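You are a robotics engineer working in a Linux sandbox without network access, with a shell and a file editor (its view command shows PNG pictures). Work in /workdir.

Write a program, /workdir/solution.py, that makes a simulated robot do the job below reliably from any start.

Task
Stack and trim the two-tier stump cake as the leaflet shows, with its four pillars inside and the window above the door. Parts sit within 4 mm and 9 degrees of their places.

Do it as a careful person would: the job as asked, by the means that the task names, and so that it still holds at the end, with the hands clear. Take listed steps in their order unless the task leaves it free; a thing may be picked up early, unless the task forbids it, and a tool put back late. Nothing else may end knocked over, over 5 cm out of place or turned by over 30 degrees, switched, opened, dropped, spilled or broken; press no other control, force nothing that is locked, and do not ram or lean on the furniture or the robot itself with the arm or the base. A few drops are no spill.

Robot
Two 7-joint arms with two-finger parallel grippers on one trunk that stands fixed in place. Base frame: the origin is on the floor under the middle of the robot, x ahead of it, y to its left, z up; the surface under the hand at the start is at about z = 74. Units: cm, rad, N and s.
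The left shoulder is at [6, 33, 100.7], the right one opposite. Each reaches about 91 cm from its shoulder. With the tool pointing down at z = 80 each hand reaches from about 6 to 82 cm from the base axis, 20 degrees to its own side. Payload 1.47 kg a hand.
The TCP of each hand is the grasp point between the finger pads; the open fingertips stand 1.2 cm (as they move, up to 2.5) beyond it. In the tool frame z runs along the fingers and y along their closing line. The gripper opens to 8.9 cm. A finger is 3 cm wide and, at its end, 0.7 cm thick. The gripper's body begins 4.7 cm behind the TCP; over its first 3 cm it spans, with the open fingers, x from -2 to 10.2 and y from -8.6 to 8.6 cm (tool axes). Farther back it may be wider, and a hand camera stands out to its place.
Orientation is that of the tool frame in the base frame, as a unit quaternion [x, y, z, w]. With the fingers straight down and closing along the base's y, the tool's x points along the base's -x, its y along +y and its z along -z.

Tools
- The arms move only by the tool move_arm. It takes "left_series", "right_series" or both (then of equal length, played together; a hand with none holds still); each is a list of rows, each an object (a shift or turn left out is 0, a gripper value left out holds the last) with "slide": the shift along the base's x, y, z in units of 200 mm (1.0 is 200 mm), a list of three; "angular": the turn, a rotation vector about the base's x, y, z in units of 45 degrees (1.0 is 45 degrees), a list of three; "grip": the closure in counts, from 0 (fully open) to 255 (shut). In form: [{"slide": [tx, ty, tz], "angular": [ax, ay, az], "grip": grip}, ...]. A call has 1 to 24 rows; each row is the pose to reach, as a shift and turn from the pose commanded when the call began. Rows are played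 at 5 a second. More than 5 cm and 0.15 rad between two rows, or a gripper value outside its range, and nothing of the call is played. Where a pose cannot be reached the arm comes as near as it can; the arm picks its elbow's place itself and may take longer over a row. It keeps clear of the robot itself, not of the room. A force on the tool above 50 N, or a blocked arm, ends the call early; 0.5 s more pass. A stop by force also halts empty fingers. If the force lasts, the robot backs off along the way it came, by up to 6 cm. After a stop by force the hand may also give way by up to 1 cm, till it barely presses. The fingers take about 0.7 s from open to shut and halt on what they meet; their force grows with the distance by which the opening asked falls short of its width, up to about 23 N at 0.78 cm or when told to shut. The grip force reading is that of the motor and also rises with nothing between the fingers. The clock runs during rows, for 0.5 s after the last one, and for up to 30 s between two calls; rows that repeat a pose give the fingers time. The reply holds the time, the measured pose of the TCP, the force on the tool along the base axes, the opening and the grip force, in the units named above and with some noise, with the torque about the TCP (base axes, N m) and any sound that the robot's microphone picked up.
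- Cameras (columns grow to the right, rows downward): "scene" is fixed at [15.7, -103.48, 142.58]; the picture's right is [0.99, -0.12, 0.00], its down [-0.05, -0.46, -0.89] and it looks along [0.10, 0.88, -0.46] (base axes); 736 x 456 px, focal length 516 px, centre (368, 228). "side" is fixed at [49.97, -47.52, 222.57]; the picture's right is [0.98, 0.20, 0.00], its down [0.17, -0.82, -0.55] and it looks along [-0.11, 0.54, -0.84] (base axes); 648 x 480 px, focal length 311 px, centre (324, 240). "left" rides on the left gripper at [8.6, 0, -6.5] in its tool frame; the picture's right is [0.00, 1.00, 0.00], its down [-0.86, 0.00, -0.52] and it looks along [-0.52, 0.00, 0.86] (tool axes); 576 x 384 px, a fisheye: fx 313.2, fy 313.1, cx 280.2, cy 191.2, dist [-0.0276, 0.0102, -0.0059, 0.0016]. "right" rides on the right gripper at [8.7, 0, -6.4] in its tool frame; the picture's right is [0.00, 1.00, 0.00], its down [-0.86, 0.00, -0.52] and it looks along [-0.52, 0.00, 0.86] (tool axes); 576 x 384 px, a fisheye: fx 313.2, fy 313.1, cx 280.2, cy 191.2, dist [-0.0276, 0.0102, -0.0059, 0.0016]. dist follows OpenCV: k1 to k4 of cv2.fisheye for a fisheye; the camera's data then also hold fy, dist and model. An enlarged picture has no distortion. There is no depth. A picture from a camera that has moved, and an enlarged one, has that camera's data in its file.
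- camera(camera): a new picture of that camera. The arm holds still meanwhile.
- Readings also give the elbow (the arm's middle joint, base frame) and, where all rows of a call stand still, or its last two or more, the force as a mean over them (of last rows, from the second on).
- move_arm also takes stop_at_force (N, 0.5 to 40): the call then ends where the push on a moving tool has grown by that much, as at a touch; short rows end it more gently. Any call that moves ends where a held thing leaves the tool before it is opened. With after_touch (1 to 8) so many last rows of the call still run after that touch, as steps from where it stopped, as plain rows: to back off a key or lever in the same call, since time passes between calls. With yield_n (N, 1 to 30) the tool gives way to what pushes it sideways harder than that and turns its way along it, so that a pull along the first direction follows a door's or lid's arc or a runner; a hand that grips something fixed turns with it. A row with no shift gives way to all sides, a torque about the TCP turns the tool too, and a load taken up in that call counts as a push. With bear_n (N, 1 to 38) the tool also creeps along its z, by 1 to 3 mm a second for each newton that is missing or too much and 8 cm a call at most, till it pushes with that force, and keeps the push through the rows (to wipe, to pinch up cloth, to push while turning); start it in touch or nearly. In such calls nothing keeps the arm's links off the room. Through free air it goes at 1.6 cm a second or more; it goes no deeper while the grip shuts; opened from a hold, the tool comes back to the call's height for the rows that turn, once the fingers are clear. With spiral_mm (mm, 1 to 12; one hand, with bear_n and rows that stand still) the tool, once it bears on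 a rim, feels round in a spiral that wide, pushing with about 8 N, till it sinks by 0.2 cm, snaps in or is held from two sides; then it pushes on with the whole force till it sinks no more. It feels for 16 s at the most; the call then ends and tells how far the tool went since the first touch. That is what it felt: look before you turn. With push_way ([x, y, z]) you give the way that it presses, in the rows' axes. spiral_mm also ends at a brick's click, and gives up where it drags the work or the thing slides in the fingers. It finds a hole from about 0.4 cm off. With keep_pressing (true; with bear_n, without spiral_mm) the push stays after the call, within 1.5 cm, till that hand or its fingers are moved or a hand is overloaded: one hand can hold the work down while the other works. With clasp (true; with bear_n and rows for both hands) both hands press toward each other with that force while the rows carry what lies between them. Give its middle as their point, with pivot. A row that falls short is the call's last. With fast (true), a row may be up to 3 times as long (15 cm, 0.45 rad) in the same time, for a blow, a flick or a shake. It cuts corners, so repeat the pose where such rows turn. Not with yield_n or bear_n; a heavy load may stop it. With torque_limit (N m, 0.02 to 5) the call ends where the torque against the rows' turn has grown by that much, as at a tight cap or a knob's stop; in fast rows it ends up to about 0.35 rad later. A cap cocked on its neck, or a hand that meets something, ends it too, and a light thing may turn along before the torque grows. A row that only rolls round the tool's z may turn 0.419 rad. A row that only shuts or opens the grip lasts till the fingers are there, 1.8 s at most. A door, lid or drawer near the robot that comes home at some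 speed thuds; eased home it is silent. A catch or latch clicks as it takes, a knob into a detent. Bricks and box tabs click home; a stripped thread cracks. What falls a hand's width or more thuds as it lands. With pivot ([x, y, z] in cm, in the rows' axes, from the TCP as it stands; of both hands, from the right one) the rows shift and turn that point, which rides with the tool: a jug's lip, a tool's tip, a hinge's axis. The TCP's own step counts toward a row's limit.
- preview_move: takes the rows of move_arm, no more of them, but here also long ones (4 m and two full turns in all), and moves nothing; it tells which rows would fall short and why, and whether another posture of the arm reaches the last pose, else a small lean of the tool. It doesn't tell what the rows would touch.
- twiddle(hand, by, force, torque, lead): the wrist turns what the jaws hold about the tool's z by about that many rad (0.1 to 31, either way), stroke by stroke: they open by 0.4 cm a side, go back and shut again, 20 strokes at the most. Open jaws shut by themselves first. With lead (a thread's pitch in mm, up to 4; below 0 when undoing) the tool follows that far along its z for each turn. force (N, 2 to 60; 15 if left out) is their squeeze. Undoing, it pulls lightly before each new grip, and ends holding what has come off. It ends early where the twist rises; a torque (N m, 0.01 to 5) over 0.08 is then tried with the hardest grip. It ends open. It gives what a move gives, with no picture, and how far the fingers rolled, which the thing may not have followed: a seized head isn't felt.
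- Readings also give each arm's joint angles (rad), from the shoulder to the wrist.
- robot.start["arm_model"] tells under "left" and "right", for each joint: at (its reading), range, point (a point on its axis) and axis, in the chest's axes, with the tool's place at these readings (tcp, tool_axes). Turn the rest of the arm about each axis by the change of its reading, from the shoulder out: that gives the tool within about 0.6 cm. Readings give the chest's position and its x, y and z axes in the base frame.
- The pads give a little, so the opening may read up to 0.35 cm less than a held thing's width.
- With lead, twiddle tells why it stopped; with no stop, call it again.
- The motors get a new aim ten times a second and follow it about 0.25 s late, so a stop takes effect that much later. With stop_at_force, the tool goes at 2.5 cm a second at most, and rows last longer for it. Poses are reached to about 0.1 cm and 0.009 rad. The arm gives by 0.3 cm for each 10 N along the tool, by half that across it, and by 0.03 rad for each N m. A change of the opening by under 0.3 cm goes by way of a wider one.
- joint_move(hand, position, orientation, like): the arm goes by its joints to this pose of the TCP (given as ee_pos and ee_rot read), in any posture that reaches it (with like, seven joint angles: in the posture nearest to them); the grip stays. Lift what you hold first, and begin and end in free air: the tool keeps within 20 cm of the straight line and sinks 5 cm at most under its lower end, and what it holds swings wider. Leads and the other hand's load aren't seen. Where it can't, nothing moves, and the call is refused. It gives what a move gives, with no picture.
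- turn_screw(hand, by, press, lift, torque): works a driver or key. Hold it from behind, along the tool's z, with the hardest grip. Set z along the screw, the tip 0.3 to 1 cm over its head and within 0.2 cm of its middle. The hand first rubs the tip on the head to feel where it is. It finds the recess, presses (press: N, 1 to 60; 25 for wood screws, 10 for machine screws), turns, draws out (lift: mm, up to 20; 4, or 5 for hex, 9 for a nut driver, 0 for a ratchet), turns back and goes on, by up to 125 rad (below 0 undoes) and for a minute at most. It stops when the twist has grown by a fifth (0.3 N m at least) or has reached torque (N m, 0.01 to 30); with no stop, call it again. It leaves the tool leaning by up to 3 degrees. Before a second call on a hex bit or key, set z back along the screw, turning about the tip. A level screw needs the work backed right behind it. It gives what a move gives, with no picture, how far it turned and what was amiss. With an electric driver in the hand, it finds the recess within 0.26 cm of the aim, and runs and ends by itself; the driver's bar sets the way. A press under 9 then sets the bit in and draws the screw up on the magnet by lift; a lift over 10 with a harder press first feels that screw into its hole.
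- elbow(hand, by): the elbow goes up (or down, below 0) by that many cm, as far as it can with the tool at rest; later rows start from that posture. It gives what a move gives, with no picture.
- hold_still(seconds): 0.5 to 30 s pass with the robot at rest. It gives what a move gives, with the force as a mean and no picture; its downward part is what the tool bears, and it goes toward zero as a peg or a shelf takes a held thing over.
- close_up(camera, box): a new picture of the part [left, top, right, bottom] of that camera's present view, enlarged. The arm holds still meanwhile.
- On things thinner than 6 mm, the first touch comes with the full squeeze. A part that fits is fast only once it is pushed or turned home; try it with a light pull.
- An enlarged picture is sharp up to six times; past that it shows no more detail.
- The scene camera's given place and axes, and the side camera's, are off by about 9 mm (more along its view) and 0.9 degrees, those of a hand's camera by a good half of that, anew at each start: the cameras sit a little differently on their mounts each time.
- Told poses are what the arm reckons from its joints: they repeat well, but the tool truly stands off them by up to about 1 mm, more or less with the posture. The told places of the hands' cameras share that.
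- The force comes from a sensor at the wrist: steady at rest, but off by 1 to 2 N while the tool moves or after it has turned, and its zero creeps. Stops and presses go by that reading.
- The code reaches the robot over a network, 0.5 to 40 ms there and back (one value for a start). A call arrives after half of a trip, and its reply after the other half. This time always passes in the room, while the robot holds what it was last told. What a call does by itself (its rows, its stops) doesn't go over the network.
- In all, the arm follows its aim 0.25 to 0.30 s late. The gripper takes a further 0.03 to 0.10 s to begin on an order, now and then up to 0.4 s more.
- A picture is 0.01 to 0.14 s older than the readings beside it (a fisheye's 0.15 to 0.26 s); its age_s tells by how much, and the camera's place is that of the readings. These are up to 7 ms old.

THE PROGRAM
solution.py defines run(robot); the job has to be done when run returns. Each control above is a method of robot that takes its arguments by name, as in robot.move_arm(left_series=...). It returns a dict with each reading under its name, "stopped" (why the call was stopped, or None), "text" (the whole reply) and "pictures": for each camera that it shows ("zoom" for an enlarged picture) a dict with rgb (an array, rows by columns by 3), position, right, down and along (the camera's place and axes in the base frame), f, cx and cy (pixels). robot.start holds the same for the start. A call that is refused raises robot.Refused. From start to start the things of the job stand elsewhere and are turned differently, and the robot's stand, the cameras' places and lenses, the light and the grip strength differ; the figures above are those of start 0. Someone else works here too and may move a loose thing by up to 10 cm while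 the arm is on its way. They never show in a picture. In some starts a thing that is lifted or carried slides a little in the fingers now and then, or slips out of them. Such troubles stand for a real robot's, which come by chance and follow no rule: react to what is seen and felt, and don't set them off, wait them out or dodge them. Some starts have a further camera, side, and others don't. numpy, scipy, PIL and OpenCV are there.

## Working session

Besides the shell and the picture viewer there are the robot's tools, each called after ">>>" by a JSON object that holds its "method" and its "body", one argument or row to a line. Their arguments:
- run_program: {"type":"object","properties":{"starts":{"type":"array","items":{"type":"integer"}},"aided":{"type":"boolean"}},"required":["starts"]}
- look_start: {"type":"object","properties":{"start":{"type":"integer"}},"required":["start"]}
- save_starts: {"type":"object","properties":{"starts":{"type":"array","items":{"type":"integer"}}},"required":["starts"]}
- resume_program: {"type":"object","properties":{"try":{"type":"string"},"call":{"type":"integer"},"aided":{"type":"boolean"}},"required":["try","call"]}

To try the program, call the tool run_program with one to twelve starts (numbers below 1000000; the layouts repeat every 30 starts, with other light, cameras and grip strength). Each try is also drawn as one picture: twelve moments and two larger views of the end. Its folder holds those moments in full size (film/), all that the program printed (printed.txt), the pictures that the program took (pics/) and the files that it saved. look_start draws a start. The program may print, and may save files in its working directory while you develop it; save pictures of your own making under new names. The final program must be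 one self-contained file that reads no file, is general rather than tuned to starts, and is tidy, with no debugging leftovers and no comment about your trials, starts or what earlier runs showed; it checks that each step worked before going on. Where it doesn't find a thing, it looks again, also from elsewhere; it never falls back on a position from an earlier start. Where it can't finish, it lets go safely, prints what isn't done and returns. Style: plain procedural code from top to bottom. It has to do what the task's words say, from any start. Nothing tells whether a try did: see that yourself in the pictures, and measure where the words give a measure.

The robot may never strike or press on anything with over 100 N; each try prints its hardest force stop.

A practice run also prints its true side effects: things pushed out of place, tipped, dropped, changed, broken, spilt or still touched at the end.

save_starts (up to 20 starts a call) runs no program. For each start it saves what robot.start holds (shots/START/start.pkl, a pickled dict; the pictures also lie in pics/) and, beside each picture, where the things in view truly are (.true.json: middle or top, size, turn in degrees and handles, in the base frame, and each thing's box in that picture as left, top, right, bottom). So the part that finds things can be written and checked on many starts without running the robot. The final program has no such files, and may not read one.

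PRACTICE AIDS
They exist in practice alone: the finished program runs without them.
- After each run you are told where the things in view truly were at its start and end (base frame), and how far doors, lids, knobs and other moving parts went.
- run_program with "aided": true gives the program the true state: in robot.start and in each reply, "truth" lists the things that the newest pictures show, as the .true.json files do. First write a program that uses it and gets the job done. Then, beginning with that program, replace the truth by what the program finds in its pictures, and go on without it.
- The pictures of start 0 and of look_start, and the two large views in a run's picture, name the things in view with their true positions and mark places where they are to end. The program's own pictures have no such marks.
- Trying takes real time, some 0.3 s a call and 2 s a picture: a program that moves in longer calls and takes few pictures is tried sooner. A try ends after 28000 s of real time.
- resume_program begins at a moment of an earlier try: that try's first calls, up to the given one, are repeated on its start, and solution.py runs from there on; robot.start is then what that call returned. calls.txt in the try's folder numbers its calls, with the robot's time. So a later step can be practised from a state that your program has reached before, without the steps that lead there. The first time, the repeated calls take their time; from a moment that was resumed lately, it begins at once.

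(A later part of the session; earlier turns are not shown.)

```bash
cd /workdir/dev; wc -l src/*.py; cat src/a_base.py
```

```text
  220 src/a_base.py
  215 src/b_vision.py
  308 src/c_arm.py
  407 src/d_find.py
  596 src/e_task.py
 1746 total
"""Stack and trim the two-tier stump cake.

The hand cameras are calibrated on the cake's holes. Each part is then found by its colour,
measured by fitting its outline, gripped, measured again in the fingers, felt into its hole
or slot and checked in a picture. Units are cm, N and degrees; joint angles are in rad.
A pose is a 4 x 4 matrix, a shape is a list of convex solids.
"""
import itertools
import math

import cv2
import numpy as np
from numpy.linalg import inv, norm
from scipy import ndimage
from scipy.optimize import least_squares
from scipy.spatial import ConvexHull
from scipy.spatial.transform import Rotation

HANDS = ("right", "left")
state = {}


# ---------------------------------------------------------------- poses and solids

def shift(x=0.0, y=0.0, z=0.0):
    pose = np.eye(4)
    pose[:3, 3] = x, y, z
    return pose


def turn(x=0.0, y=0.0, z=0.0):
    """The pose that turns by a rotation vector."""
    pose = np.eye(4)
    pose[:3, :3] = cv2.Rodrigues(np.radians([x, y, z], dtype=float))[0]
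    return pose


def turn_of(pose):
    return np.degrees(Rotation.from_matrix(pose[..., :3, :3]).as_rotvec())


def motion(six):
    return shift(*six[:3]) @ turn(*six[3:6])


def apply(pose, points):
    return np.asarray(points, float) @ pose[:3, :3].T + pose[:3, 3]


def tilt_of(pose):
    return math.degrees(math.acos(np.clip(pose[2, 2], -1, 1)))


def heading_of(pose):
    return math.degrees(math.atan2(pose[1, 0], pose[0, 0]))


def aim(heading, pitch=0.0, roll=0.0):
    """Fingers down, the camera looking toward heading, the fingers leaning that way by pitch."""
    return turn(z=heading) @ turn(y=-pitch) @ turn(x=roll) @ np.diag([-1.0, 1, -1, 1])


def box(xs, ys, zs):
    return np.array(list(itertools.product(xs, ys, zs)), float)


def lathe(profile, x=0.0, y=0.0, sides=24):
    """Corners of a round body, from (radius, height) pairs."""
    angles = np.arange(sides) * 2 * math.pi / sides
    return np.array([(x + r * math.cos(a), y + r * math.sin(a), z) for r, z in profile for a in angles])


def shelf(half_width, half_depth, middle, layers):
    """Corners of an elliptic plate that is cut off at y = 0, from (height, inset) pairs."""
    cut = math.asin(-middle / half_depth)
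    return np.array([((half_width - inset) * math.cos(a), middle + (half_depth - inset) * math.sin(a), z)
                     for a in np.linspace(math.pi - cut, 2 * math.pi + cut, 20) for z, inset in layers])


def arch(layers):
    """Corners of the door's round-topped plate, from (depth, inset) pairs."""
    return np.array([corner for y, inset in layers for a in np.linspace(0, math.pi, 11)
                     for corner in (((1.78 - inset) * math.cos(a), y, z)
                                    for z in (inset - 2.71, 0.69 + (1.78 - inset) * math.sin(a)))])


def solid(colour, *corners, sharp=True):
    """A convex solid. The outline of a sharp one is exact enough to be fitted to pictures."""
    corners = np.vstack(corners)
    middle = (corners.min(0) + corners.max(0)) / 2
    return dict(colour=colour, corners=corners, sharp=sharp, middle=middle,
                size=norm(corners - middle, axis=1).max(),
                planes=np.unique(ConvexHull(corners).equations.round(5), axis=0))


def hole(x, y, z, radius):
    return solid("dark", lathe([(radius, z), (radius, z + 0.005)], x, y))


def moved(piece, change):
    return solid(piece["colour"], apply(change, piece["corners"]), sharp=piece["sharp"])


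def placed(shape, pose):
    return [(pose, piece) for piece in shape]


def cast(bodies, eye, rays):
    """For each ray, the index of the first of the placed solids that it meets, and how far away."""
    first, far = np.full(len(rays), -1), np.full(len(rays), np.inf)
    for index, (pose, piece) in enumerate(bodies):
        origin = (eye - pose[:3, 3]) @ pose[:3, :3]
        to_middle = piece["middle"] - origin
        along = rays @ (pose[:3, :3] @ to_middle)
        near = np.flatnonzero(along ** 2 > to_middle @ to_middle - piece["size"] ** 2)
        if len(near):
            normals, offsets = piece["planes"][:, :3], piece["planes"][:, 3]
            slope = rays[near] @ (pose[:3, :3] @ normals.T) + 1e-12
            meet = -(normals @ origin + offsets) / slope
            enter = np.where(slope < 0, meet, -np.inf).max(1)
            hit = (enter > 0) & (enter < far[near]) & (enter < np.where(slope > 0, meet, np.inf).min(1))
            first[near[hit]], far[near[hit]] = index, enter[hit]
    return first, far


def clearance(points, bodies, radii=0.0, enough=4.0):
    """The least distance, up to enough, between some points or balls and the placed solids."""
    least = enough
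    radii = np.broadcast_to(radii, len(points))
    low, high = (points - radii[:, None]).min(0), (points + radii[:, None]).max(0)
    for pose, piece in bodies:
        middle = pose[:3, :3] @ piece["middle"] + pose[:3, 3]
        if norm(middle - np.clip(middle, low, high)) > piece["size"] + least:
            continue
        near = ((points - middle) ** 2).sum(1) < (piece["size"] + max(least, 0) + radii) ** 2
        if near.any():
            local = (points[near] - pose[:3, 3]) @ pose[:3, :3]
            outside = (local @ piece["planes"][:, :3].T + piece["planes"][:, 3]).max(1)
            least = min(least, (outside - radii[near]).min())
    return least


def skin(piece, spacing):
    """Points spread over the surface of a solid."""
    found = [piece["corners"]]
    for a, b, c in piece["corners"][ConvexHull(piece["corners"]).simplices]:
        n = math.ceil(2 * max(norm(a - b), norm(b - c), norm(c - a)) / spacing)
        found.append([a + (b - a) * i / n + (c - a) * j / n for i in range(n + 1) for j in range(n + 1 - i)])
    found = np.vstack(found)
    first = np.unique(np.floor(found / spacing), axis=0, return_index=True)[1]
    return found[np.union1d(first, np.arange(len(piece["corners"])))]


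# ---------------------------------------------------------------- shapes of the things

CAKE_HEIGHT = 10.2
PILLAR_HOLES = [(-2.103, 4.208), (2.103, 4.208), (-2.103, 0.0), (2.103, 0.0)]
TOADSTOOL_HOLES = [(-5.205, -5.413), (5.011, -5.611)]
CAKE_HOLES = [(x, y, 0) for x, y in PILLAR_HOLES + TOADSTOOL_HOLES]
CANDLE_HOLES = [(0.0, -1.4), (-2.4, 0.4), (2.4, 0.4)]
DOOR_SLOT = shift(0, -9.3, -6.2)
FUNGUS_SLOTS = [turn(z=angle) @ shift(0, -radius, height)
                for angle, radius, height in ((68.0, 9.35, -6.06), (45.5, 9.3, -3.33), (-45.5, 9.22, -3.87))]
TIER_SEAT = shift(0, 2.104, 0.15)
TIER_HEIGHT = 6.3
RACK_PLACES = {"pillar": [(x, 2.8) for x in (-7.8, -2.6, 2.6, 7.8)], "candle": [(x, -2.8) for x in (-3.0, 1.0, 5.0)]}
RACK_FLOOR, RACK_TOP = 0.5, 2.8

TAB = [solid("plain", box((-0.78, 0.78), (0, 2.32), zs), box((-0.48, 0.48), (2.78,), zs), sharp=sharp)
       for zs, sharp in (((0.21, 0.23), True), ((-0.21, 0.21), False), ((-0.23, -0.21), True))]
SHAPES = {
    "cake": [solid("plain", lathe([(9.35, -9), (9.35, 0)], sides=40), sharp=False),
             solid("plain", lathe([(13, -CAKE_HEIGHT), (13, -9)], sides=48), sharp=False)]
    + [hole(x, y, 0, 1.09) for x, y in PILLAR_HOLES] + [hole(x, y, 0, 0.46) for x, y in TOADSTOOL_HOLES],
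    "tier": [solid("white", lathe([(6, 0.28), (6, 0.3)], sides=64)),
             solid("plain", lathe([(6, 0), (6, 0.28)], sides=32), sharp=False),
             solid("plain", lathe([(4.47, 0.3), (4.47, TIER_HEIGHT)], sides=32), sharp=False)]
    + [hole(x, y, TIER_HEIGHT, 0.625) for x, y in CANDLE_HOLES],
    "pillar": [solid("white", lathe([(0.8, 0), (0.9, 0.1), (0.9, 9.05), (0.8, 9.15)])),
               hole(0, 0, 9.15, 0.68), hole(0, 0, -0.005, 0.68)],
    "candle": [solid("yellow", lathe([(0.33, 0), (0.45, 0.3), (0.45, 7.0), (0.25, 7.5)], sides=16)),
               solid("plain", lathe([(0.07, 7.5), (0.07, 8.25)], sides=6))],
    "door": [solid("teal", arch(((0, 0.06), (-0.06, 0), (-0.94, 0), (-1, 0.06)))),
             solid("plain", box((-1.95, 1.95), (-2.72, -1.06), (-2.7, -2.07)))] + TAB,
    "fungus": [solid("orange", shelf(1.9, 1.43, -1.01, ((0.61, 0), (0.74, 0)))),
               solid("rust", shelf(1.06, 0.8, -0.56, ((0.74, 0), (0.88, 0)))),
               solid("plain", shelf(2.38, 1.79, -1.27, ((-0.55, 0.05), (-0.5, 0), (0.48, 0), (0.61, 0.13))))] + TAB,
    "toadstool": [solid("red", lathe([(1.38, 2.19), (1.61, 2.44), (1.58, 2.89), (1.39, 3.39), (0.89, 3.79), (0.1, 3.93)])),
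                  solid("white", lathe([(0.81, 0), (0.86, 0.5), (0.62, 2.19)], sides=16)),
                  solid("plain", lathe([(0.06, -2.13), (0.28, -1.71), (0.28, 0)], sides=12))],
    "rack": [solid("plain", box((-11.5, 11.5), (-5, 5), (0, RACK_TOP)))],
    "ring": [solid("plain", lathe([(4.3, 0), (4.3, 4)]), sharp=False)],
    "room": [solid("table", box((-60, 20), (-150, 150), (-5, 0))),
             solid("wall", box((19.5, 25), (-150, 150), (0, 100))),
             solid("wall", box((0, 20), (-21.5, 21.5), (0,)), box((18.3, 20), (-21.5, 21.5), (27,)))],
}
SHAPES["upturned"] = [solid("wafer", TAB[2]["corners"] - (0, 0, 0.01))] + SHAPES["fungus"][:-1]

FULL_OPEN = 8.88
FINGER = [solid("hand", box((-1.55, 1.55), (0, 0.85), (0,)), box((-1.55, 1.55), (0, 1.55), (-1.6, -4.1))),
          solid("hand", box((-1.45, 1.45), (0, 1.9), (-4.1,)), box((-1.45, 1.45), (0, 4.4), (-8.3, -9.5)))]
PALM = [solid("hand", box((-2.3, 2.3), (-5, 5), (-4.7,)), box((-3.8, 3.8), (-5.2, 5.2), (-9, -16))),
        solid("hand", box((7.2, 11), (-1.6, 1.6), (-10, -6.3)), box((3, 8), (-1.6, 1.6), (-13,))),
        solid("hand", box((-5.8, -3), (-1.7, 1.7), (-12.2, -7.8)))]
FINGER_SKIN = np.vstack([skin(FINGER[0], 0.6), skin(FINGER[1], 1.3)])
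PALM_SKIN = np.vstack([skin(piece, 1.6) for piece in PALM])
LENS = np.array([[0, -0.8562, -0.5167, 8.65], [1, 0, 0, 0], [0, -0.5167, 0.8562, -6.45], [0, 0, 0, 1]])


def fingertip(opening):
    """How far the fingertips stand beyond the TCP: they swing on links."""
    return math.sqrt(5.5 ** 2 - (3.5465 - (FULL_OPEN - opening) / 2) ** 2) - 3.004


def finger_poses(opening):
    return [turn(z=side) @ shift(0, opening / 2, fingertip(opening)) for side in (0, 180)]


def hand_skin(opening):
    return np.vstack([PALM_SKIN] + [apply(pose, FINGER_SKIN) for pose in finger_poses(opening)])
```

```bash
cd /workdir/dev; cat src/b_vision.py
```

```text
# ---------------------------------------------------------------- pictures

# Ranges of log red/green, log green/blue (both against the table's) and log brightness.
COLOURS = {
    "red": ((0.37, 2.0), (-0.50, 0.02), (-2.5, 2.0)),
    "orange": ((0.16, 0.50), (-0.28, 0.50), (-0.9, 2.0)),
    "rust": ((0.11, 0.50), (-0.52, -0.28), (-1.0, 2.0)),
    "teal": ((-1.50, -0.20), (-0.50, -0.02), (-2.5, 2.0)),
    "yellow": ((-0.03, 0.17), (0.24, 1.20), (-1.0, 2.0)),
    "wafer": ((0.0, 0.13), (0.09, 0.28), (-0.7, 0.5)),
    "moss": ((-0.50, -0.12), (0.08, 0.90), (-1.5, 2.0)),
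    "white": ((-0.22, -0.04), (-0.38, -0.10), (-0.65, 2.0)),
}
# Sheen washes these out along slanted tracks: their second range is of green/blue less so much of red/green.
SLANTS = {"orange": 1.4, "rust": 1.4}


def project(pic, points):
    x, y, z = np.moveaxis((np.asarray(points, float) - pic["pose"][:3, 3]) @ pic["pose"][:3, :3], -1, 0)
    if pic["dist"] is None:
        gain = 1 / np.maximum(z, 1e-3)
    else:
        radius = np.hypot(x, y) + 1e-9
        angle = np.arctan2(radius, z)
        gain = angle * np.polyval(pic["dist"], angle ** 2) / radius
    return np.stack([x * gain, y * gain], -1) * pic["f"] + pic["centre"]


def rays_of(pic, pixels):
    flat = (np.asarray(pixels, float) - pic["centre"]) / pic["f"]
    radius = norm(flat, axis=-1, keepdims=True) + 1e-9
    angle = np.arctan(radius)
    if pic["dist"] is not None:
        for _ in range(6):
            angle = radius / np.polyval(pic["dist"], angle ** 2)
    return np.concatenate([flat / radius * np.sin(angle), np.cos(angle)], -1) @ pic["pose"][:3, :3].T


def sample(image, pixels, outside=0.0):
    pixels = np.clip(pixels, -1e4, 1e4).astype(np.float32)
    return cv2.remap(image, pixels[..., 0], pixels[..., 1], cv2.INTER_LINEAR,
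                     borderMode=cv2.BORDER_CONSTANT, borderValue=(outside,) * 3)


def within(pic, pixels, border=2):
    return ((pixels > border) & (pixels < np.array(pic["rgb"].shape[1::-1]) - 1 - border)).all(-1)


def tints(rgb):
    red, green, blue = np.moveaxis(np.log(rgb + 8), -1, 0)
    bright = np.log(rgb.mean(-1) + 8)
    return np.stack([red - green, green - blue, bright - np.percentile(bright, 65)], -1).astype(np.float32)


def likeness(pic, colour, shaded=False):
    """How much each pixel has a colour, from 0 to 1. With shaded, its brightness doesn't count."""
    if (colour, shaded) not in pic:
        tint = tints(pic["rgb"]) - state["table tint"][pic["hand"]]
        tint[..., 1] -= SLANTS.get(colour, 0) * tint[..., 0]
        low, high = np.array(COLOURS[colour]).T
        inside = np.minimum(tint - low, high - tint) / (0.06, 0.08, 0.3) + 0.5
        pic[colour, shaded] = inside.clip(0, 1)[..., :2 if shaded else 3].prod(-1).astype(np.float32)
    return pic[colour, shaded]


def read_picture(hand, raw):
    """A camera's new picture with its calibrated pose and the hand's own fingers as they stand."""
    told, tool, joints = np.eye(4), tool_of(hand), joints_of(hand)
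    told[:3] = np.array([raw["right"], raw["down"], raw["along"], raw["position"]], float).T
    told[:3, :3] = Rotation.from_matrix(told[:3, :3]).as_matrix()
    fisheye = raw.get("dist") is not None and np.any(raw["dist"])
    return dict(hand=hand, told=told, joints=joints, pose=drift(hand, joints, state["bias"][hand]) @ told @ state["mount"][hand],
                rgb=cv2.GaussianBlur(np.asarray(raw["rgb"], np.float32), (0, 0), 0.6 if fisheye else 1.0),
                f=np.array([raw["f"], raw.get("fy", raw["f"]) if fisheye else raw["f"]]),
                centre=np.array([raw["cx"], raw["cy"]]) - 0.5,
                dist=np.r_[raw["dist"][::-1], 1.0] if fisheye else None,
                fingers=[body for pose in finger_poses(opening_of(hand)) for body in placed(FINGER, tool @ pose)]
                + placed(PALM[:1], tool))


def table_tint(pic):
    """The commonest tint of the surface in front of a hand camera."""
    xs, ys = np.meshgrid(np.arange(0, 28, 0.5), np.arange(-30, 30, 0.5))
    pixels = project(pic, np.stack([xs + pic["pose"][0, 3], ys + pic["pose"][1, 3], xs * 0 + state["table"]], -1))
    seen = sample(tints(pic["rgb"]), pixels)[within(pic, pixels)]
    seen = seen[seen[:, 2] > -0.5, :2]
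    tint = np.median(seen[seen[:, 1] > np.percentile(seen[:, 1], 30)], axis=0)
    for width in (0.08, 0.05, 0.04):
        tint = np.median(seen[norm(seen - tint, axis=1) < width], axis=0)
    return np.r_[tint, 0.0]


# ---------------------------------------------------------------- fitting a shape to pictures

def outline(pic, shape, pose, others):
    """Points on the visible outlines of a shape, their outward normals in the picture, their solids."""
    scale = pic["f"][0] / norm(apply(pose, shape[0]["middle"]) - pic["pose"][:3, 3])
    points, normals, owners = [], [], []
    for index, piece in enumerate(shape):
        if piece["sharp"]:
            flat = project(pic, apply(pose, piece["corners"]))
            ring = cv2.convexHull(flat.astype(np.float32), returnPoints=False)[:, 0]
            sides = flat[np.roll(ring, -1)] - flat[ring]
            lengths = norm(sides, axis=1) + 1e-9
            at = np.linspace(0, lengths.sum(), int(np.clip(lengths.sum() / scale / 0.16, 12, 200)), endpoint=False)
            side = np.searchsorted(np.cumsum(lengths), at, side="right")
            rest = ((np.cumsum(lengths)[side] - at) / lengths[side])[:, None]
            points.append(piece["corners"][ring[side]] * rest + piece["corners"][np.roll(ring, -1)[side]] * (1 - rest))
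            normals.append(sides[side, ::-1] * (1, -1) / lengths[side, None])
            owners.append(np.full(len(at), index))
    points, normals, owners = np.vstack(points), np.vstack(normals), np.concatenate(owners)
    pixels, eye = project(pic, apply(pose, points)), pic["pose"][:3, 3]
    bodies = placed(shape, pose) + others + pic["fingers"]
    inner = cast(bodies, eye, rays_of(pic, pixels - normals * 0.04 * scale))[0]
    outer, outer_far = cast(bodies, eye, rays_of(pic, pixels + normals * 0.1 * scale))
    hidden = (outer >= len(shape)) & (outer_far < norm(apply(pose, points) - eye, axis=1) - 0.5)
    keep = (inner == owners) & (outer != owners) & ~hidden & within(pic, pixels, 4)
    return points[keep], normals[keep], owners[keep], scale


def find_edges(pic, shape, pose, others, reach):
    """For each outline point, the picture's best edge within reach along its normal, and its strength."""
    points, normals, owners, scale = outline(pic, shape, pose, others)
    if not len(points):
        return None
    pixels = project(pic, apply(pose, points))
    blur = max(1.0, reach * scale / 14)
    gap, span = round(2.5 * blur), max(reach * scale, 2.0)
    steps = np.arange(-math.ceil(span) - gap, math.ceil(span) + gap + 1)
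    lines = pixels[:, None] + normals[:, None] * steps[:, None]
    beside = normals[:, None, ::-1] * (1, -1) * max(1.0, 0.04 * scale)
    rgb = sum(sample(pic["rgb"], lines + k * beside) for k in (-1, 0, 1)) / 3
    rise = ndimage.gaussian_filter1d(rgb, blur, axis=1, order=1, mode="nearest")
    slope = norm(rise, axis=2)
    contrast = slope * (blur + 1) * 2.5 / (rgb.mean(2) + 25) * within(pic, lines, gap)
    worth = contrast / (contrast + 0.15)
    for index in np.unique(owners):
        mine, colour = owners == index, shape[index]["colour"]
        if colour == "dark":
            worth[mine] *= np.where(rise[mine].sum(2) > 0, 1, 0.1)
        elif colour in COLOURS:
            like = ndimage.gaussian_filter1d(sample(likeness(pic, colour, True), lines[mine]), blur, axis=1)
            worth[mine] *= (0.25 + 0.75 * np.roll(like, gap, 1)) * (1 - 0.6 * np.roll(like, -gap, 1))
    worth *= (slope >= np.roll(slope, 1, 1)) & (slope >= np.roll(slope, -1, 1)) & (abs(steps) <= span)
    best = (worth * np.exp(-0.7 * (steps / span) ** 2)).argmax(1).clip(1, len(steps) - 2)
    before, peak, after = (slope[np.arange(len(best)), best + k] for k in (-1, 0, 1))
    where = steps[best] + (0.5 * (before - after) / np.minimum(before - 2 * peak + after, -1e-6)).clip(-0.5, 0.5)
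    return dict(pic=pic, points=points, normals=normals / scale, found=pixels + normals * where[:, None],
                worth=worth[np.arange(len(best)), best])


def misfit(edges, world):
    return ((project(edges["pic"], world) - edges["found"]) * edges["normals"]).sum(1)


def fit(pics, shape, pose, sigma, others=(), reach=0.6, axes=None):
    """Moves a pose till the shape's outline lies on the pictures' edges.

    sigma tells how far the pose may be off along and about the given axes (else its own).
    Returns the pose and the share of the visible outline that has an edge.
    """
    axes = pose if axes is None else axes
    start, six, stiff = inv(axes) @ pose, np.zeros(6), 1 / np.array(sigma, float) ** 2
    reaches = [max(0.12, reach * 0.68 ** k) for k in range(math.ceil(math.log(reach / 0.12) / 0.385) + 2)]
    for reach in reaches:
        seen = [edges for pic in pics if (edges := find_edges(pic, shape, pose, list(others), reach))]
        if not seen:
            return pose, 0.0
        trust = min(1, 30 / sum(len(edges["points"]) for edges in seen)) / (0.02 + 0.15 * reach) ** 2
        for _ in range(4):
            normal, push = np.diag(stiff), -stiff * six
            for edges in seen:
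                world = apply(pose, edges["points"])
                error = misfit(edges, world)
                slope = np.stack([misfit(edges, world + 0.01 * axis) - error for axis in axes[:3, :3].T], 1) / 0.01
                rows = np.hstack([slope, np.radians(np.cross(apply(inv(axes), world) - six[:3], slope))])
                weight = trust * edges["worth"] / (1 + (error / (0.3 * reach)) ** 2)
                normal += rows.T @ (rows * weight[:, None])
                push -= rows.T @ (error * weight)
            step = np.linalg.solve(normal, push)
            six = np.r_[six[:3] + step[:3], turn_of(turn(*step[3:]) @ turn(*six[3:]))]
            pose = axes @ motion(six) @ start
    good = np.concatenate([(abs(misfit(e, apply(pose, e["points"]))) < 0.07) * np.minimum(1, e["worth"] / 0.25)
                           for e in seen])
    return pose, good.sum() / max(len(good), 20)


def best_fit(pics, shape, pose, sigma, others, axes, starts):
    """Fits from the given pose and, if that is poor, from some (shift, turn) starts around it."""
    best, handicap = fit(pics, shape, pose, sigma, others, 0.6, axes), 0.08
    for start in starts if best[1] < 0.85 else ():
        other = fit(pics, shape, axes @ motion(start) @ inv(axes) @ pose, sigma, others, 0.6, axes)
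        if other[1] > best[1] + handicap:
            best, handicap = other, 0.0
    return best


def colour_match(pics, shape, pose, others=(), around=None):
    """Overlap, from 0 to 1, of the pixels that have the shape's colours and those that should."""
    corners = apply(pose, np.vstack([piece["corners"] for piece in shape]))
    both = either = 1e-6
    for pic in pics:
        flat = project(pic, corners if around is None else around)
        xs, ys = np.meshgrid(*[np.linspace(low, high, 36) for low, high in zip(flat.min(0), flat.max(0))])
        pixels = np.stack([xs, ys], -1).reshape(1, -1, 2)
        first = cast(placed(shape, pose) + list(others) + pic["fingers"], pic["pose"][:3, 3], rays_of(pic, pixels[0]))[0]
        shown = (first < len(shape)) & within(pic, pixels[0])
        for colour in {piece["colour"] for piece in shape} & set(COLOURS):
            like = sample(likeness(pic, colour), pixels)[0] * shown
            should = np.isin(first, [i for i, piece in enumerate(shape) if piece["colour"] == colour]) & shown
            both += like[should].sum()
            either += should.sum() + (0 if colour == "white" else like[~should].sum())
    return both / either if either > 10 else 0.0
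```

```bash
cd /workdir/dev; cat src/c_arm.py
```

```text
# ---------------------------------------------------------------- the arms

def call(control, **arguments):
    reply = getattr(state["robot"], control)(**arguments)
    state["readings"].update(reply)
    return reply


def drift(hand, joints, bias):
    """The change from a hand's told pose to its true one, if its joints read off by some degrees."""
    true, told = forward(hand, np.array([joints + np.radians(bias), joints]))[0]
    return true @ inv(told)


def tool_of(hand):
    told = shift(*state["readings"][hand + "_ee_pos"])
    told[:3, :3] = Rotation.from_quat(state["readings"][hand + "_ee_rot"]).as_matrix()
    return drift(hand, joints_of(hand), state["bias"][hand]) @ told


def joints_of(hand):
    return np.array(state["readings"][hand + "_joint angles"], float)


def opening_of(hand):
    return float(np.clip(state["readings"][hand + "_opening"], 0, FULL_OPEN))


def read_arm(start, hand):
    """The arm's joints as screws in the base frame."""
    model, chest = start["arm_model"][hand], shift(*start["chest position"])
    chest[:3, :3] = np.transpose(start["chest axes"])
    axes = np.array(model["axis"]) @ chest[:3, :3].T
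    axes /= norm(axes, axis=1, keepdims=True)
    points, screws, tool = apply(chest, model["point"]), np.zeros((7, 4, 4)), shift(*model["tcp"])
    screws[:, :3, :3] = [np.cross(np.eye(3), axis) for axis in axes]
    screws[:, :3, 3] = np.cross(points, axes)
    tool[:3, :3] = Rotation.from_matrix(np.transpose(model["tool_axes"])).as_matrix()
    return dict(axes=axes, points=points, screws=screws, tool=chest @ tool,
                at=np.array(model["at"]), limits=np.array(model["range"]).T)


def forward(hand, joints):
    """Tool poses, joint places and joint axes for rows of joint angles."""
    arm = state["arm"][hand]
    pose, points, axes = np.tile(np.eye(4), (len(joints), 1, 1)), [], []
    for k, screw in enumerate(arm["screws"]):
        points.append(pose[:, :3, :3] @ arm["points"][k] + pose[:, :3, 3])
        axes.append(pose[:, :3, :3] @ arm["axes"][k])
        angle = (joints[:, k] - arm["at"][k])[:, None, None]
        pose = pose @ (np.eye(4) + np.sin(angle) * screw + (1 - np.cos(angle)) * (screw @ screw))
    return pose @ arm["tool"], np.stack(points, 1), np.stack(axes, 1)


def postures(hand, poses, like=None):
    """Elbow-up joint angles for tool poses, and how awkward each is (infinite if out of reach)."""
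    arm, poses = state["arm"][hand], np.array(poses)
    low, high = arm["limits"]
    joints = np.tile([0, 0, 0, 1.8, 0, 1.5, 0] if like is None else like, (len(poses), 1))
    if like is None:
        wrist = poses[:, :3, 3] - 20 * poses[:, :3, 2] - arm["points"][0]
        joints[:, 0] = np.arctan2(wrist[:, 1], np.maximum(wrist[:, 0], 5)) * np.sign(arm["axes"][0, 2])
    rest, ease = joints.copy(), np.array([0.1, 0, 1, 0, 0.1, 0, 0])
    for step in range(36):
        tools, points, axes = forward(hand, joints)
        rolling = step > 12 or like is not None
        error = np.hstack([(poses[:, :3, 3] - tools[:, :3, 3]) / 30,
                           np.radians(turn_of(poses @ inv(tools))) if rolling
                           else np.cross(tools[:, :3, 2], poses[:, :3, 2])])
        if step == 12 and like is None:
            joints[:, 6] += np.radians(turn_of(poses @ inv(tools)) * axes[:, 6]).sum(1)
            joints[:, 6] = (joints[:, 6] + math.pi) % (2 * math.pi) - math.pi
            continue
        slopes = np.concatenate([np.cross(axes, tools[:, None, :3, 3] - points) / 30, axes], 2)
        inward = np.clip(joints, low + 0.35, high - 0.35) - joints
        firm = 1e4 if step > 20 else 300
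        normal = firm * slopes @ slopes.transpose(0, 2, 1) + np.eye(7) * (ease + 8 * (inward != 0) + 1.5)[:, None]
        push = firm * (slopes @ error[..., None])[..., 0] + ease * (rest - joints) + 8 * inward
        change = np.linalg.solve(normal, push[..., None])[..., 0]
        joints = joints + change / np.maximum(1, abs(change).max(1, keepdims=True) / 0.35)
    margin = np.minimum(joints - low, high - joints).min(1)
    agility = np.linalg.svd(slopes, compute_uv=False)[:, -1]
    cost = 0.5 * abs(joints[:, 2]) + 6 * np.maximum(0, 0.4 - margin) + 15 * np.maximum(0, 0.25 - agility)
    return joints, np.where((norm(error, axis=1) < 0.005) & (margin > 0.12) & (agility > 0.06), cost, np.inf)


def obstacles(*skip):
    """The solids of everything known, but for the given things and what is in a hand."""
    return [body for thing in state["things"] if thing["pose"] is not None and not thing["held"]
            and not any(thing is other for other in skip) for body in placed(thing["shape"], thing["pose"])]


def arm_clearance(hand, joints, bodies):
    """Least distance from the forearm and wrist, taken as rows of balls, to the solids."""
    tools, points, _ = forward(hand, np.atleast_2d(joints))
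    balls = [points[:, 3] + (points[:, 5] - points[:, 3]) * k for k in (0, 0.25, 0.5, 0.75, 1)]
    balls += [points[:, 6]] + [tools[:, :3, 3] - back * tools[:, :3, 2] for back in (17, 21, 25)]
    return clearance(np.vstack(balls), bodies, np.repeat([6.5] * 4 + [7.0, 5.0, 4.5, 4.5, 4.5], len(tools)))


def carried_skin(hand):
    """Points on a hand as it is now, and on what it holds, in the tool's frame."""
    held = [apply(thing["held"][1], skin(piece, 1.0)) for thing in load_of(hand) for piece in thing["shape"]]
    return np.vstack([hand_skin(opening_of(hand))] + held)


def between(start, end, spacing=2.0):
    """Poses along the straight move from one pose to another."""
    move, spin = end[:3, 3] - start[:3, 3], turn_of(end @ inv(start))
    count = max(1, math.ceil(norm(move) / spacing), math.ceil(norm(spin) / spacing / 4))
    return [shift(*(start[:3, 3] + move * k / count)) @ turn(*(spin * k / count)) @ shift(*-start[:3, 3]) @ start
            for k in range(count + 1)]


def all_clear(poses, points, bodies, margin):
    return all(clearance(apply(pose, points), bodies, enough=margin) >= margin for pose in poses)


def play(hand, rows, **options):
    """Plays rows of (shift, turn) from the present pose. False if a touch or anything else stopped them."""
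    rows = [dict(slide=(move / 20).tolist(), angular=(spin / 45).tolist()) for move, spin in rows]
    try:
        return not call("move_arm", **{hand + "_series": rows}, **options)["stopped"]
    except state["robot"].Refused:
        return False


def slide(hand, goal, step=4.0, guard=None, settle=0):
    """Moves the tool straight, step cm a row, and rests for some rows. False if it was stopped.

    With guard, it stops where it meets that force.
    """
    here = tool_of(hand)
    move, spin = goal[:3, 3] - here[:3, 3], turn_of(goal @ inv(here))
    count = max(1, math.ceil(norm(move) / step), math.ceil(norm(spin) / 7))
    for done in range(0, count, 20):
        shares = [k / count for k in range(1, min(20, count - done) + 1)]
        shares += shares[-1:] * (settle if done + 20 >= count else 0)
        if not play(hand, [(move * share, spin * share) for share in shares], **({"stop_at_force": guard} if guard else {})):
            return False
    return True


def set_opening(hand, opening):
    call("move_arm", **{hand + "_series": [{"grip": round(255 * (1 - np.clip(opening / FULL_OPEN, 0, 1)))}] * 2})


def load_of(hand):
    return [thing for thing in state["things"] if thing["held"] and thing["held"][0] == hand]


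def arrived(hand, goal):
    error = inv(goal) @ tool_of(hand)
    return norm(error[:3, 3]) < 0.4 and norm(turn_of(error)) < 2


def ways_out(hand, pose, joints, points, bodies):
    """The (length, pose, joints) of free places above a pose, some nearer the middle of the arm's reach."""
    outward, margin = pose[:2, 3] - state["arm"][hand]["points"][0, :2], min(1.5, clearance(apply(pose, points), bodies) - 0.3)
    inward = outward / norm(outward) * np.clip(45 - norm(outward), -14, 9)
    moves = [(0, 0, 6), (0, 0, 12), (*inward / 2, 8), (0, 0, 19), (*inward, 19)]
    ends = [shift(*move) @ pose for move in moves]
    return [(0, pose, joints)] + [(norm(move), end, angles) for move, end, angles, cost
                                  in zip(moves, ends, *postures(hand, ends, joints))
                                  if cost < np.inf and all_clear(between(pose, end), points, bodies, margin)]


def stations(hand, first, last, length, angle):
    """Joint angles and tool poses on the way between two postures, at most length and angle apart."""
    path = np.linspace(first, last, 200)
    poses = forward(hand, path)[0]
    progress = np.cumsum(np.maximum(norm(np.diff(poses[:, :3, 3], axis=0), axis=1) / length,
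                                    norm(turn_of(poses[1:] @ inv(poses[:-1])), axis=1) / angle))
    marks = np.linspace(0, progress[-1], math.floor(progress[-1]) + 2)[1:]
    picks = 1 + np.searchsorted(progress, marks).clip(0, 198)
    return path[picks], poses[picks]


def glide(hand, first, last):
    """Leads the tool gently along the path that it takes between two postures."""
    poses = stations(hand, first, last, 2.5, 6)[1]
    for done in range(0, len(poses), 24):
        here = tool_of(hand)
        if not play(hand, [(pose[:3, 3] - here[:3, 3], turn_of(pose @ inv(here))) for pose in poses[done:done + 24]]):
            return False
    return True


def swing(hand, first, last):
    """Takes the arm by its joints between two postures, in hops so short that it keeps to that path."""
    for joints, pose in zip(*stations(hand, first, last, 32, 150)):
        try:
            if call("joint_move", hand=hand, position=pose[:3, 3].tolist(), like=joints.tolist(),
                    orientation=Rotation.from_matrix(pose[:3, :3]).as_quat().tolist())["stopped"]:
                return False
        except state["robot"].Refused:
            return glide(hand, joints_of(hand), last)
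    return True


def free_move(hand, goal):
    """Takes the hand to a pose through free air, lifting it on the way as needed. False if it isn't there."""
    here, points, step = tool_of(hand), carried_skin(hand), 2.0 if load_of(hand) else 4.0
    bodies = obstacles() + placed(PALM, tool_of(HANDS[1 - HANDS.index(hand)]))
    margin = min([1.5] + [clearance(apply(pose, points), bodies) - 0.3 for pose in (here, goal)])
    (joints,), (cost,) = postures(hand, [goal])
    if cost == np.inf:
        return False
    if abs(joints - joints_of(hand)).max() < 0.4 and all_clear(between(here, goal, 1.0), points, bodies, margin):
        if not slide(hand, goal, step, settle=2):
            return False
        if arrived(hand, goal):
            return True
    routes = itertools.product(ways_out(hand, tool_of(hand), joints_of(hand), points, bodies),
                               ways_out(hand, goal, joints, points, bodies))
    for (rise, up, first), (_, down, last) in sorted(routes, key=lambda route: route[0][0] + route[1][0]):
        path = np.linspace(first, last, 3 + int(abs(first - last).max() / 0.07))
        if arm_clearance(hand, path, bodies) > 1 and all_clear(forward(hand, path)[0], points, bodies, 2.5):
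            return ((not rise or slide(hand, up, step)) and (glide if load_of(hand) else swing)(hand, first, last)
                    and norm((tool_of(hand) - down)[:3, 3]) < 2 and slide(hand, goal, step, settle=2) and arrived(hand, goal))
    return False


def park(hand):
    """Takes an idle hand up to its own side, out of the other's way."""
    side = 1 if hand == "left" else -1
    spots = [shift(33, 50 * side, 112) @ aim(heading) for heading in (-40 * side, -90 * side, 180, 90 * side)]
    if norm(tool_of(hand)[:3, 3] - spots[0][:3, 3]) > 3:
        roll = abs(postures(hand, spots)[0][:, 6] - joints_of(hand)[6])
        any(free_move(hand, spots[k]) for k in np.argsort(roll))


def travel(hand, goal):
    park(HANDS[1 - HANDS.index(hand)])
    return free_move(hand, goal)


# ---------------------------------------------------------------- looking with a hand camera

def snap(hand):
    return read_picture(hand, call("camera", camera=hand)["pictures"][hand])


def zoom(hand, points):
    """An enlarged picture of some points, or a plain one if they don't fit into it."""
    view = dict(state["first"][hand], pose=tool_of(hand) @ LENS @ state["mount"][hand])
    size = np.array(view["rgb"].shape[1::-1])
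    pixels = project(view, points).clip(0, size)
    side = max(96, np.ptp(pixels, axis=0).max() + 24)
    if side > size[1] - 20:
        return snap(hand)
    corner = ((pixels.min(0) + pixels.max(0) - side) / 2).clip(0, size - side)
    reply = call("close_up", camera=hand, box=[int(v) for v in np.r_[corner, corner + side]])
    return read_picture(hand, reply["pictures"]["zoom"])


def corners_of(shape, pose, spread=0.0):
    corners = apply(pose, np.vstack([piece["corners"] for piece in shape]))
    return (corners[:, None] + box(*[(-spread, spread)] * 2, (0,))).reshape(-1, 3) if spread else corners


def viewpoint(target, distance, heading, pitch, roll=0.0, off=19.0):
    """The tool pose that shows a point from a distance, off degrees from the way the fingers point."""
    sight = np.array([-math.sin(math.radians(off)), 0, math.cos(math.radians(off))])
    return shift(*target) @ aim(heading, pitch, roll) @ shift(*(-distance * sight - LENS[:3, 3]))


def go_to_best(hands, choices):
    """Takes a hand to the cheapest of some (cost, pose) choices that is in free air. Returns that hand."""
    ranked, bodies = [], obstacles()
    for hand in hands:
        joints, costs = postures(hand, [pose for _, pose in choices])
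        costs += 0.5 * abs(joints - joints_of(hand)).max(1) + [cost for cost, _ in choices]
        ranked += [(costs[k], hand, k, joints[k]) for k in np.flatnonzero(costs < np.inf)]
    tries = 0
    for _, hand, k, joints in sorted(ranked, key=lambda entry: entry[0]):
        if all_clear([choices[k][1]], carried_skin(hand), bodies, 3) and arm_clearance(hand, joints, bodies) > 2:
            if travel(hand, choices[k][1]):
                return hand
            tries += 1
            if tries == 6:
                break
    return None


def view(hands, points, earlier=(), skip=(), like=None):
    """An enlarged picture of some points, from a free side that adds to the earlier pictures of them.

    With like, a hand that is turned as in that pose is preferred.
    """
    middle, bodies, choices = (points.min(0) + points.max(0)) / 2, obstacles(*skip), []
    nearest = max(19, 3 * norm(points - middle, axis=1).max())
    sights = [(middle - pic["pose"][:3, 3]) / norm(middle - pic["pose"][:3, 3]) for pic in earlier]
    probes = points[::max(1, len(points) // 24)]
    loads = [thing for thing in state["things"] if thing["held"]]
    for heading, pitch, farther in itertools.product(range(0, 360, 30), (-15, 5, 22), (0, 8, 16)):
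        pose = viewpoint(middle, nearest + farther, heading, pitch, off=11 if loads else 19)
        eye = apply(pose, LENS[:3, 3])
        lengths = norm(probes - eye, axis=1)
        load = [body for thing in loads for body in placed(thing["shape"], pose @ thing["held"][1])]
        hidden = np.mean(cast(bodies + load, eye, (probes - eye) / lengths[:, None])[1] < lengths - 1.5)
        apart = min([norm((middle - eye) / norm(middle - eye) - sight) for sight in sights], default=1)
        turned = 0 if like is None else norm(turn_of(pose @ inv(like))) / 25
        choices.append((8 * hidden + 6 * max(0, 0.7 - apart) + farther / 12 + abs(pitch - 5) / 30 + turned, pose))
    hand = go_to_best(hands, choices)
    return zoom(hand, points) if hand else None
```

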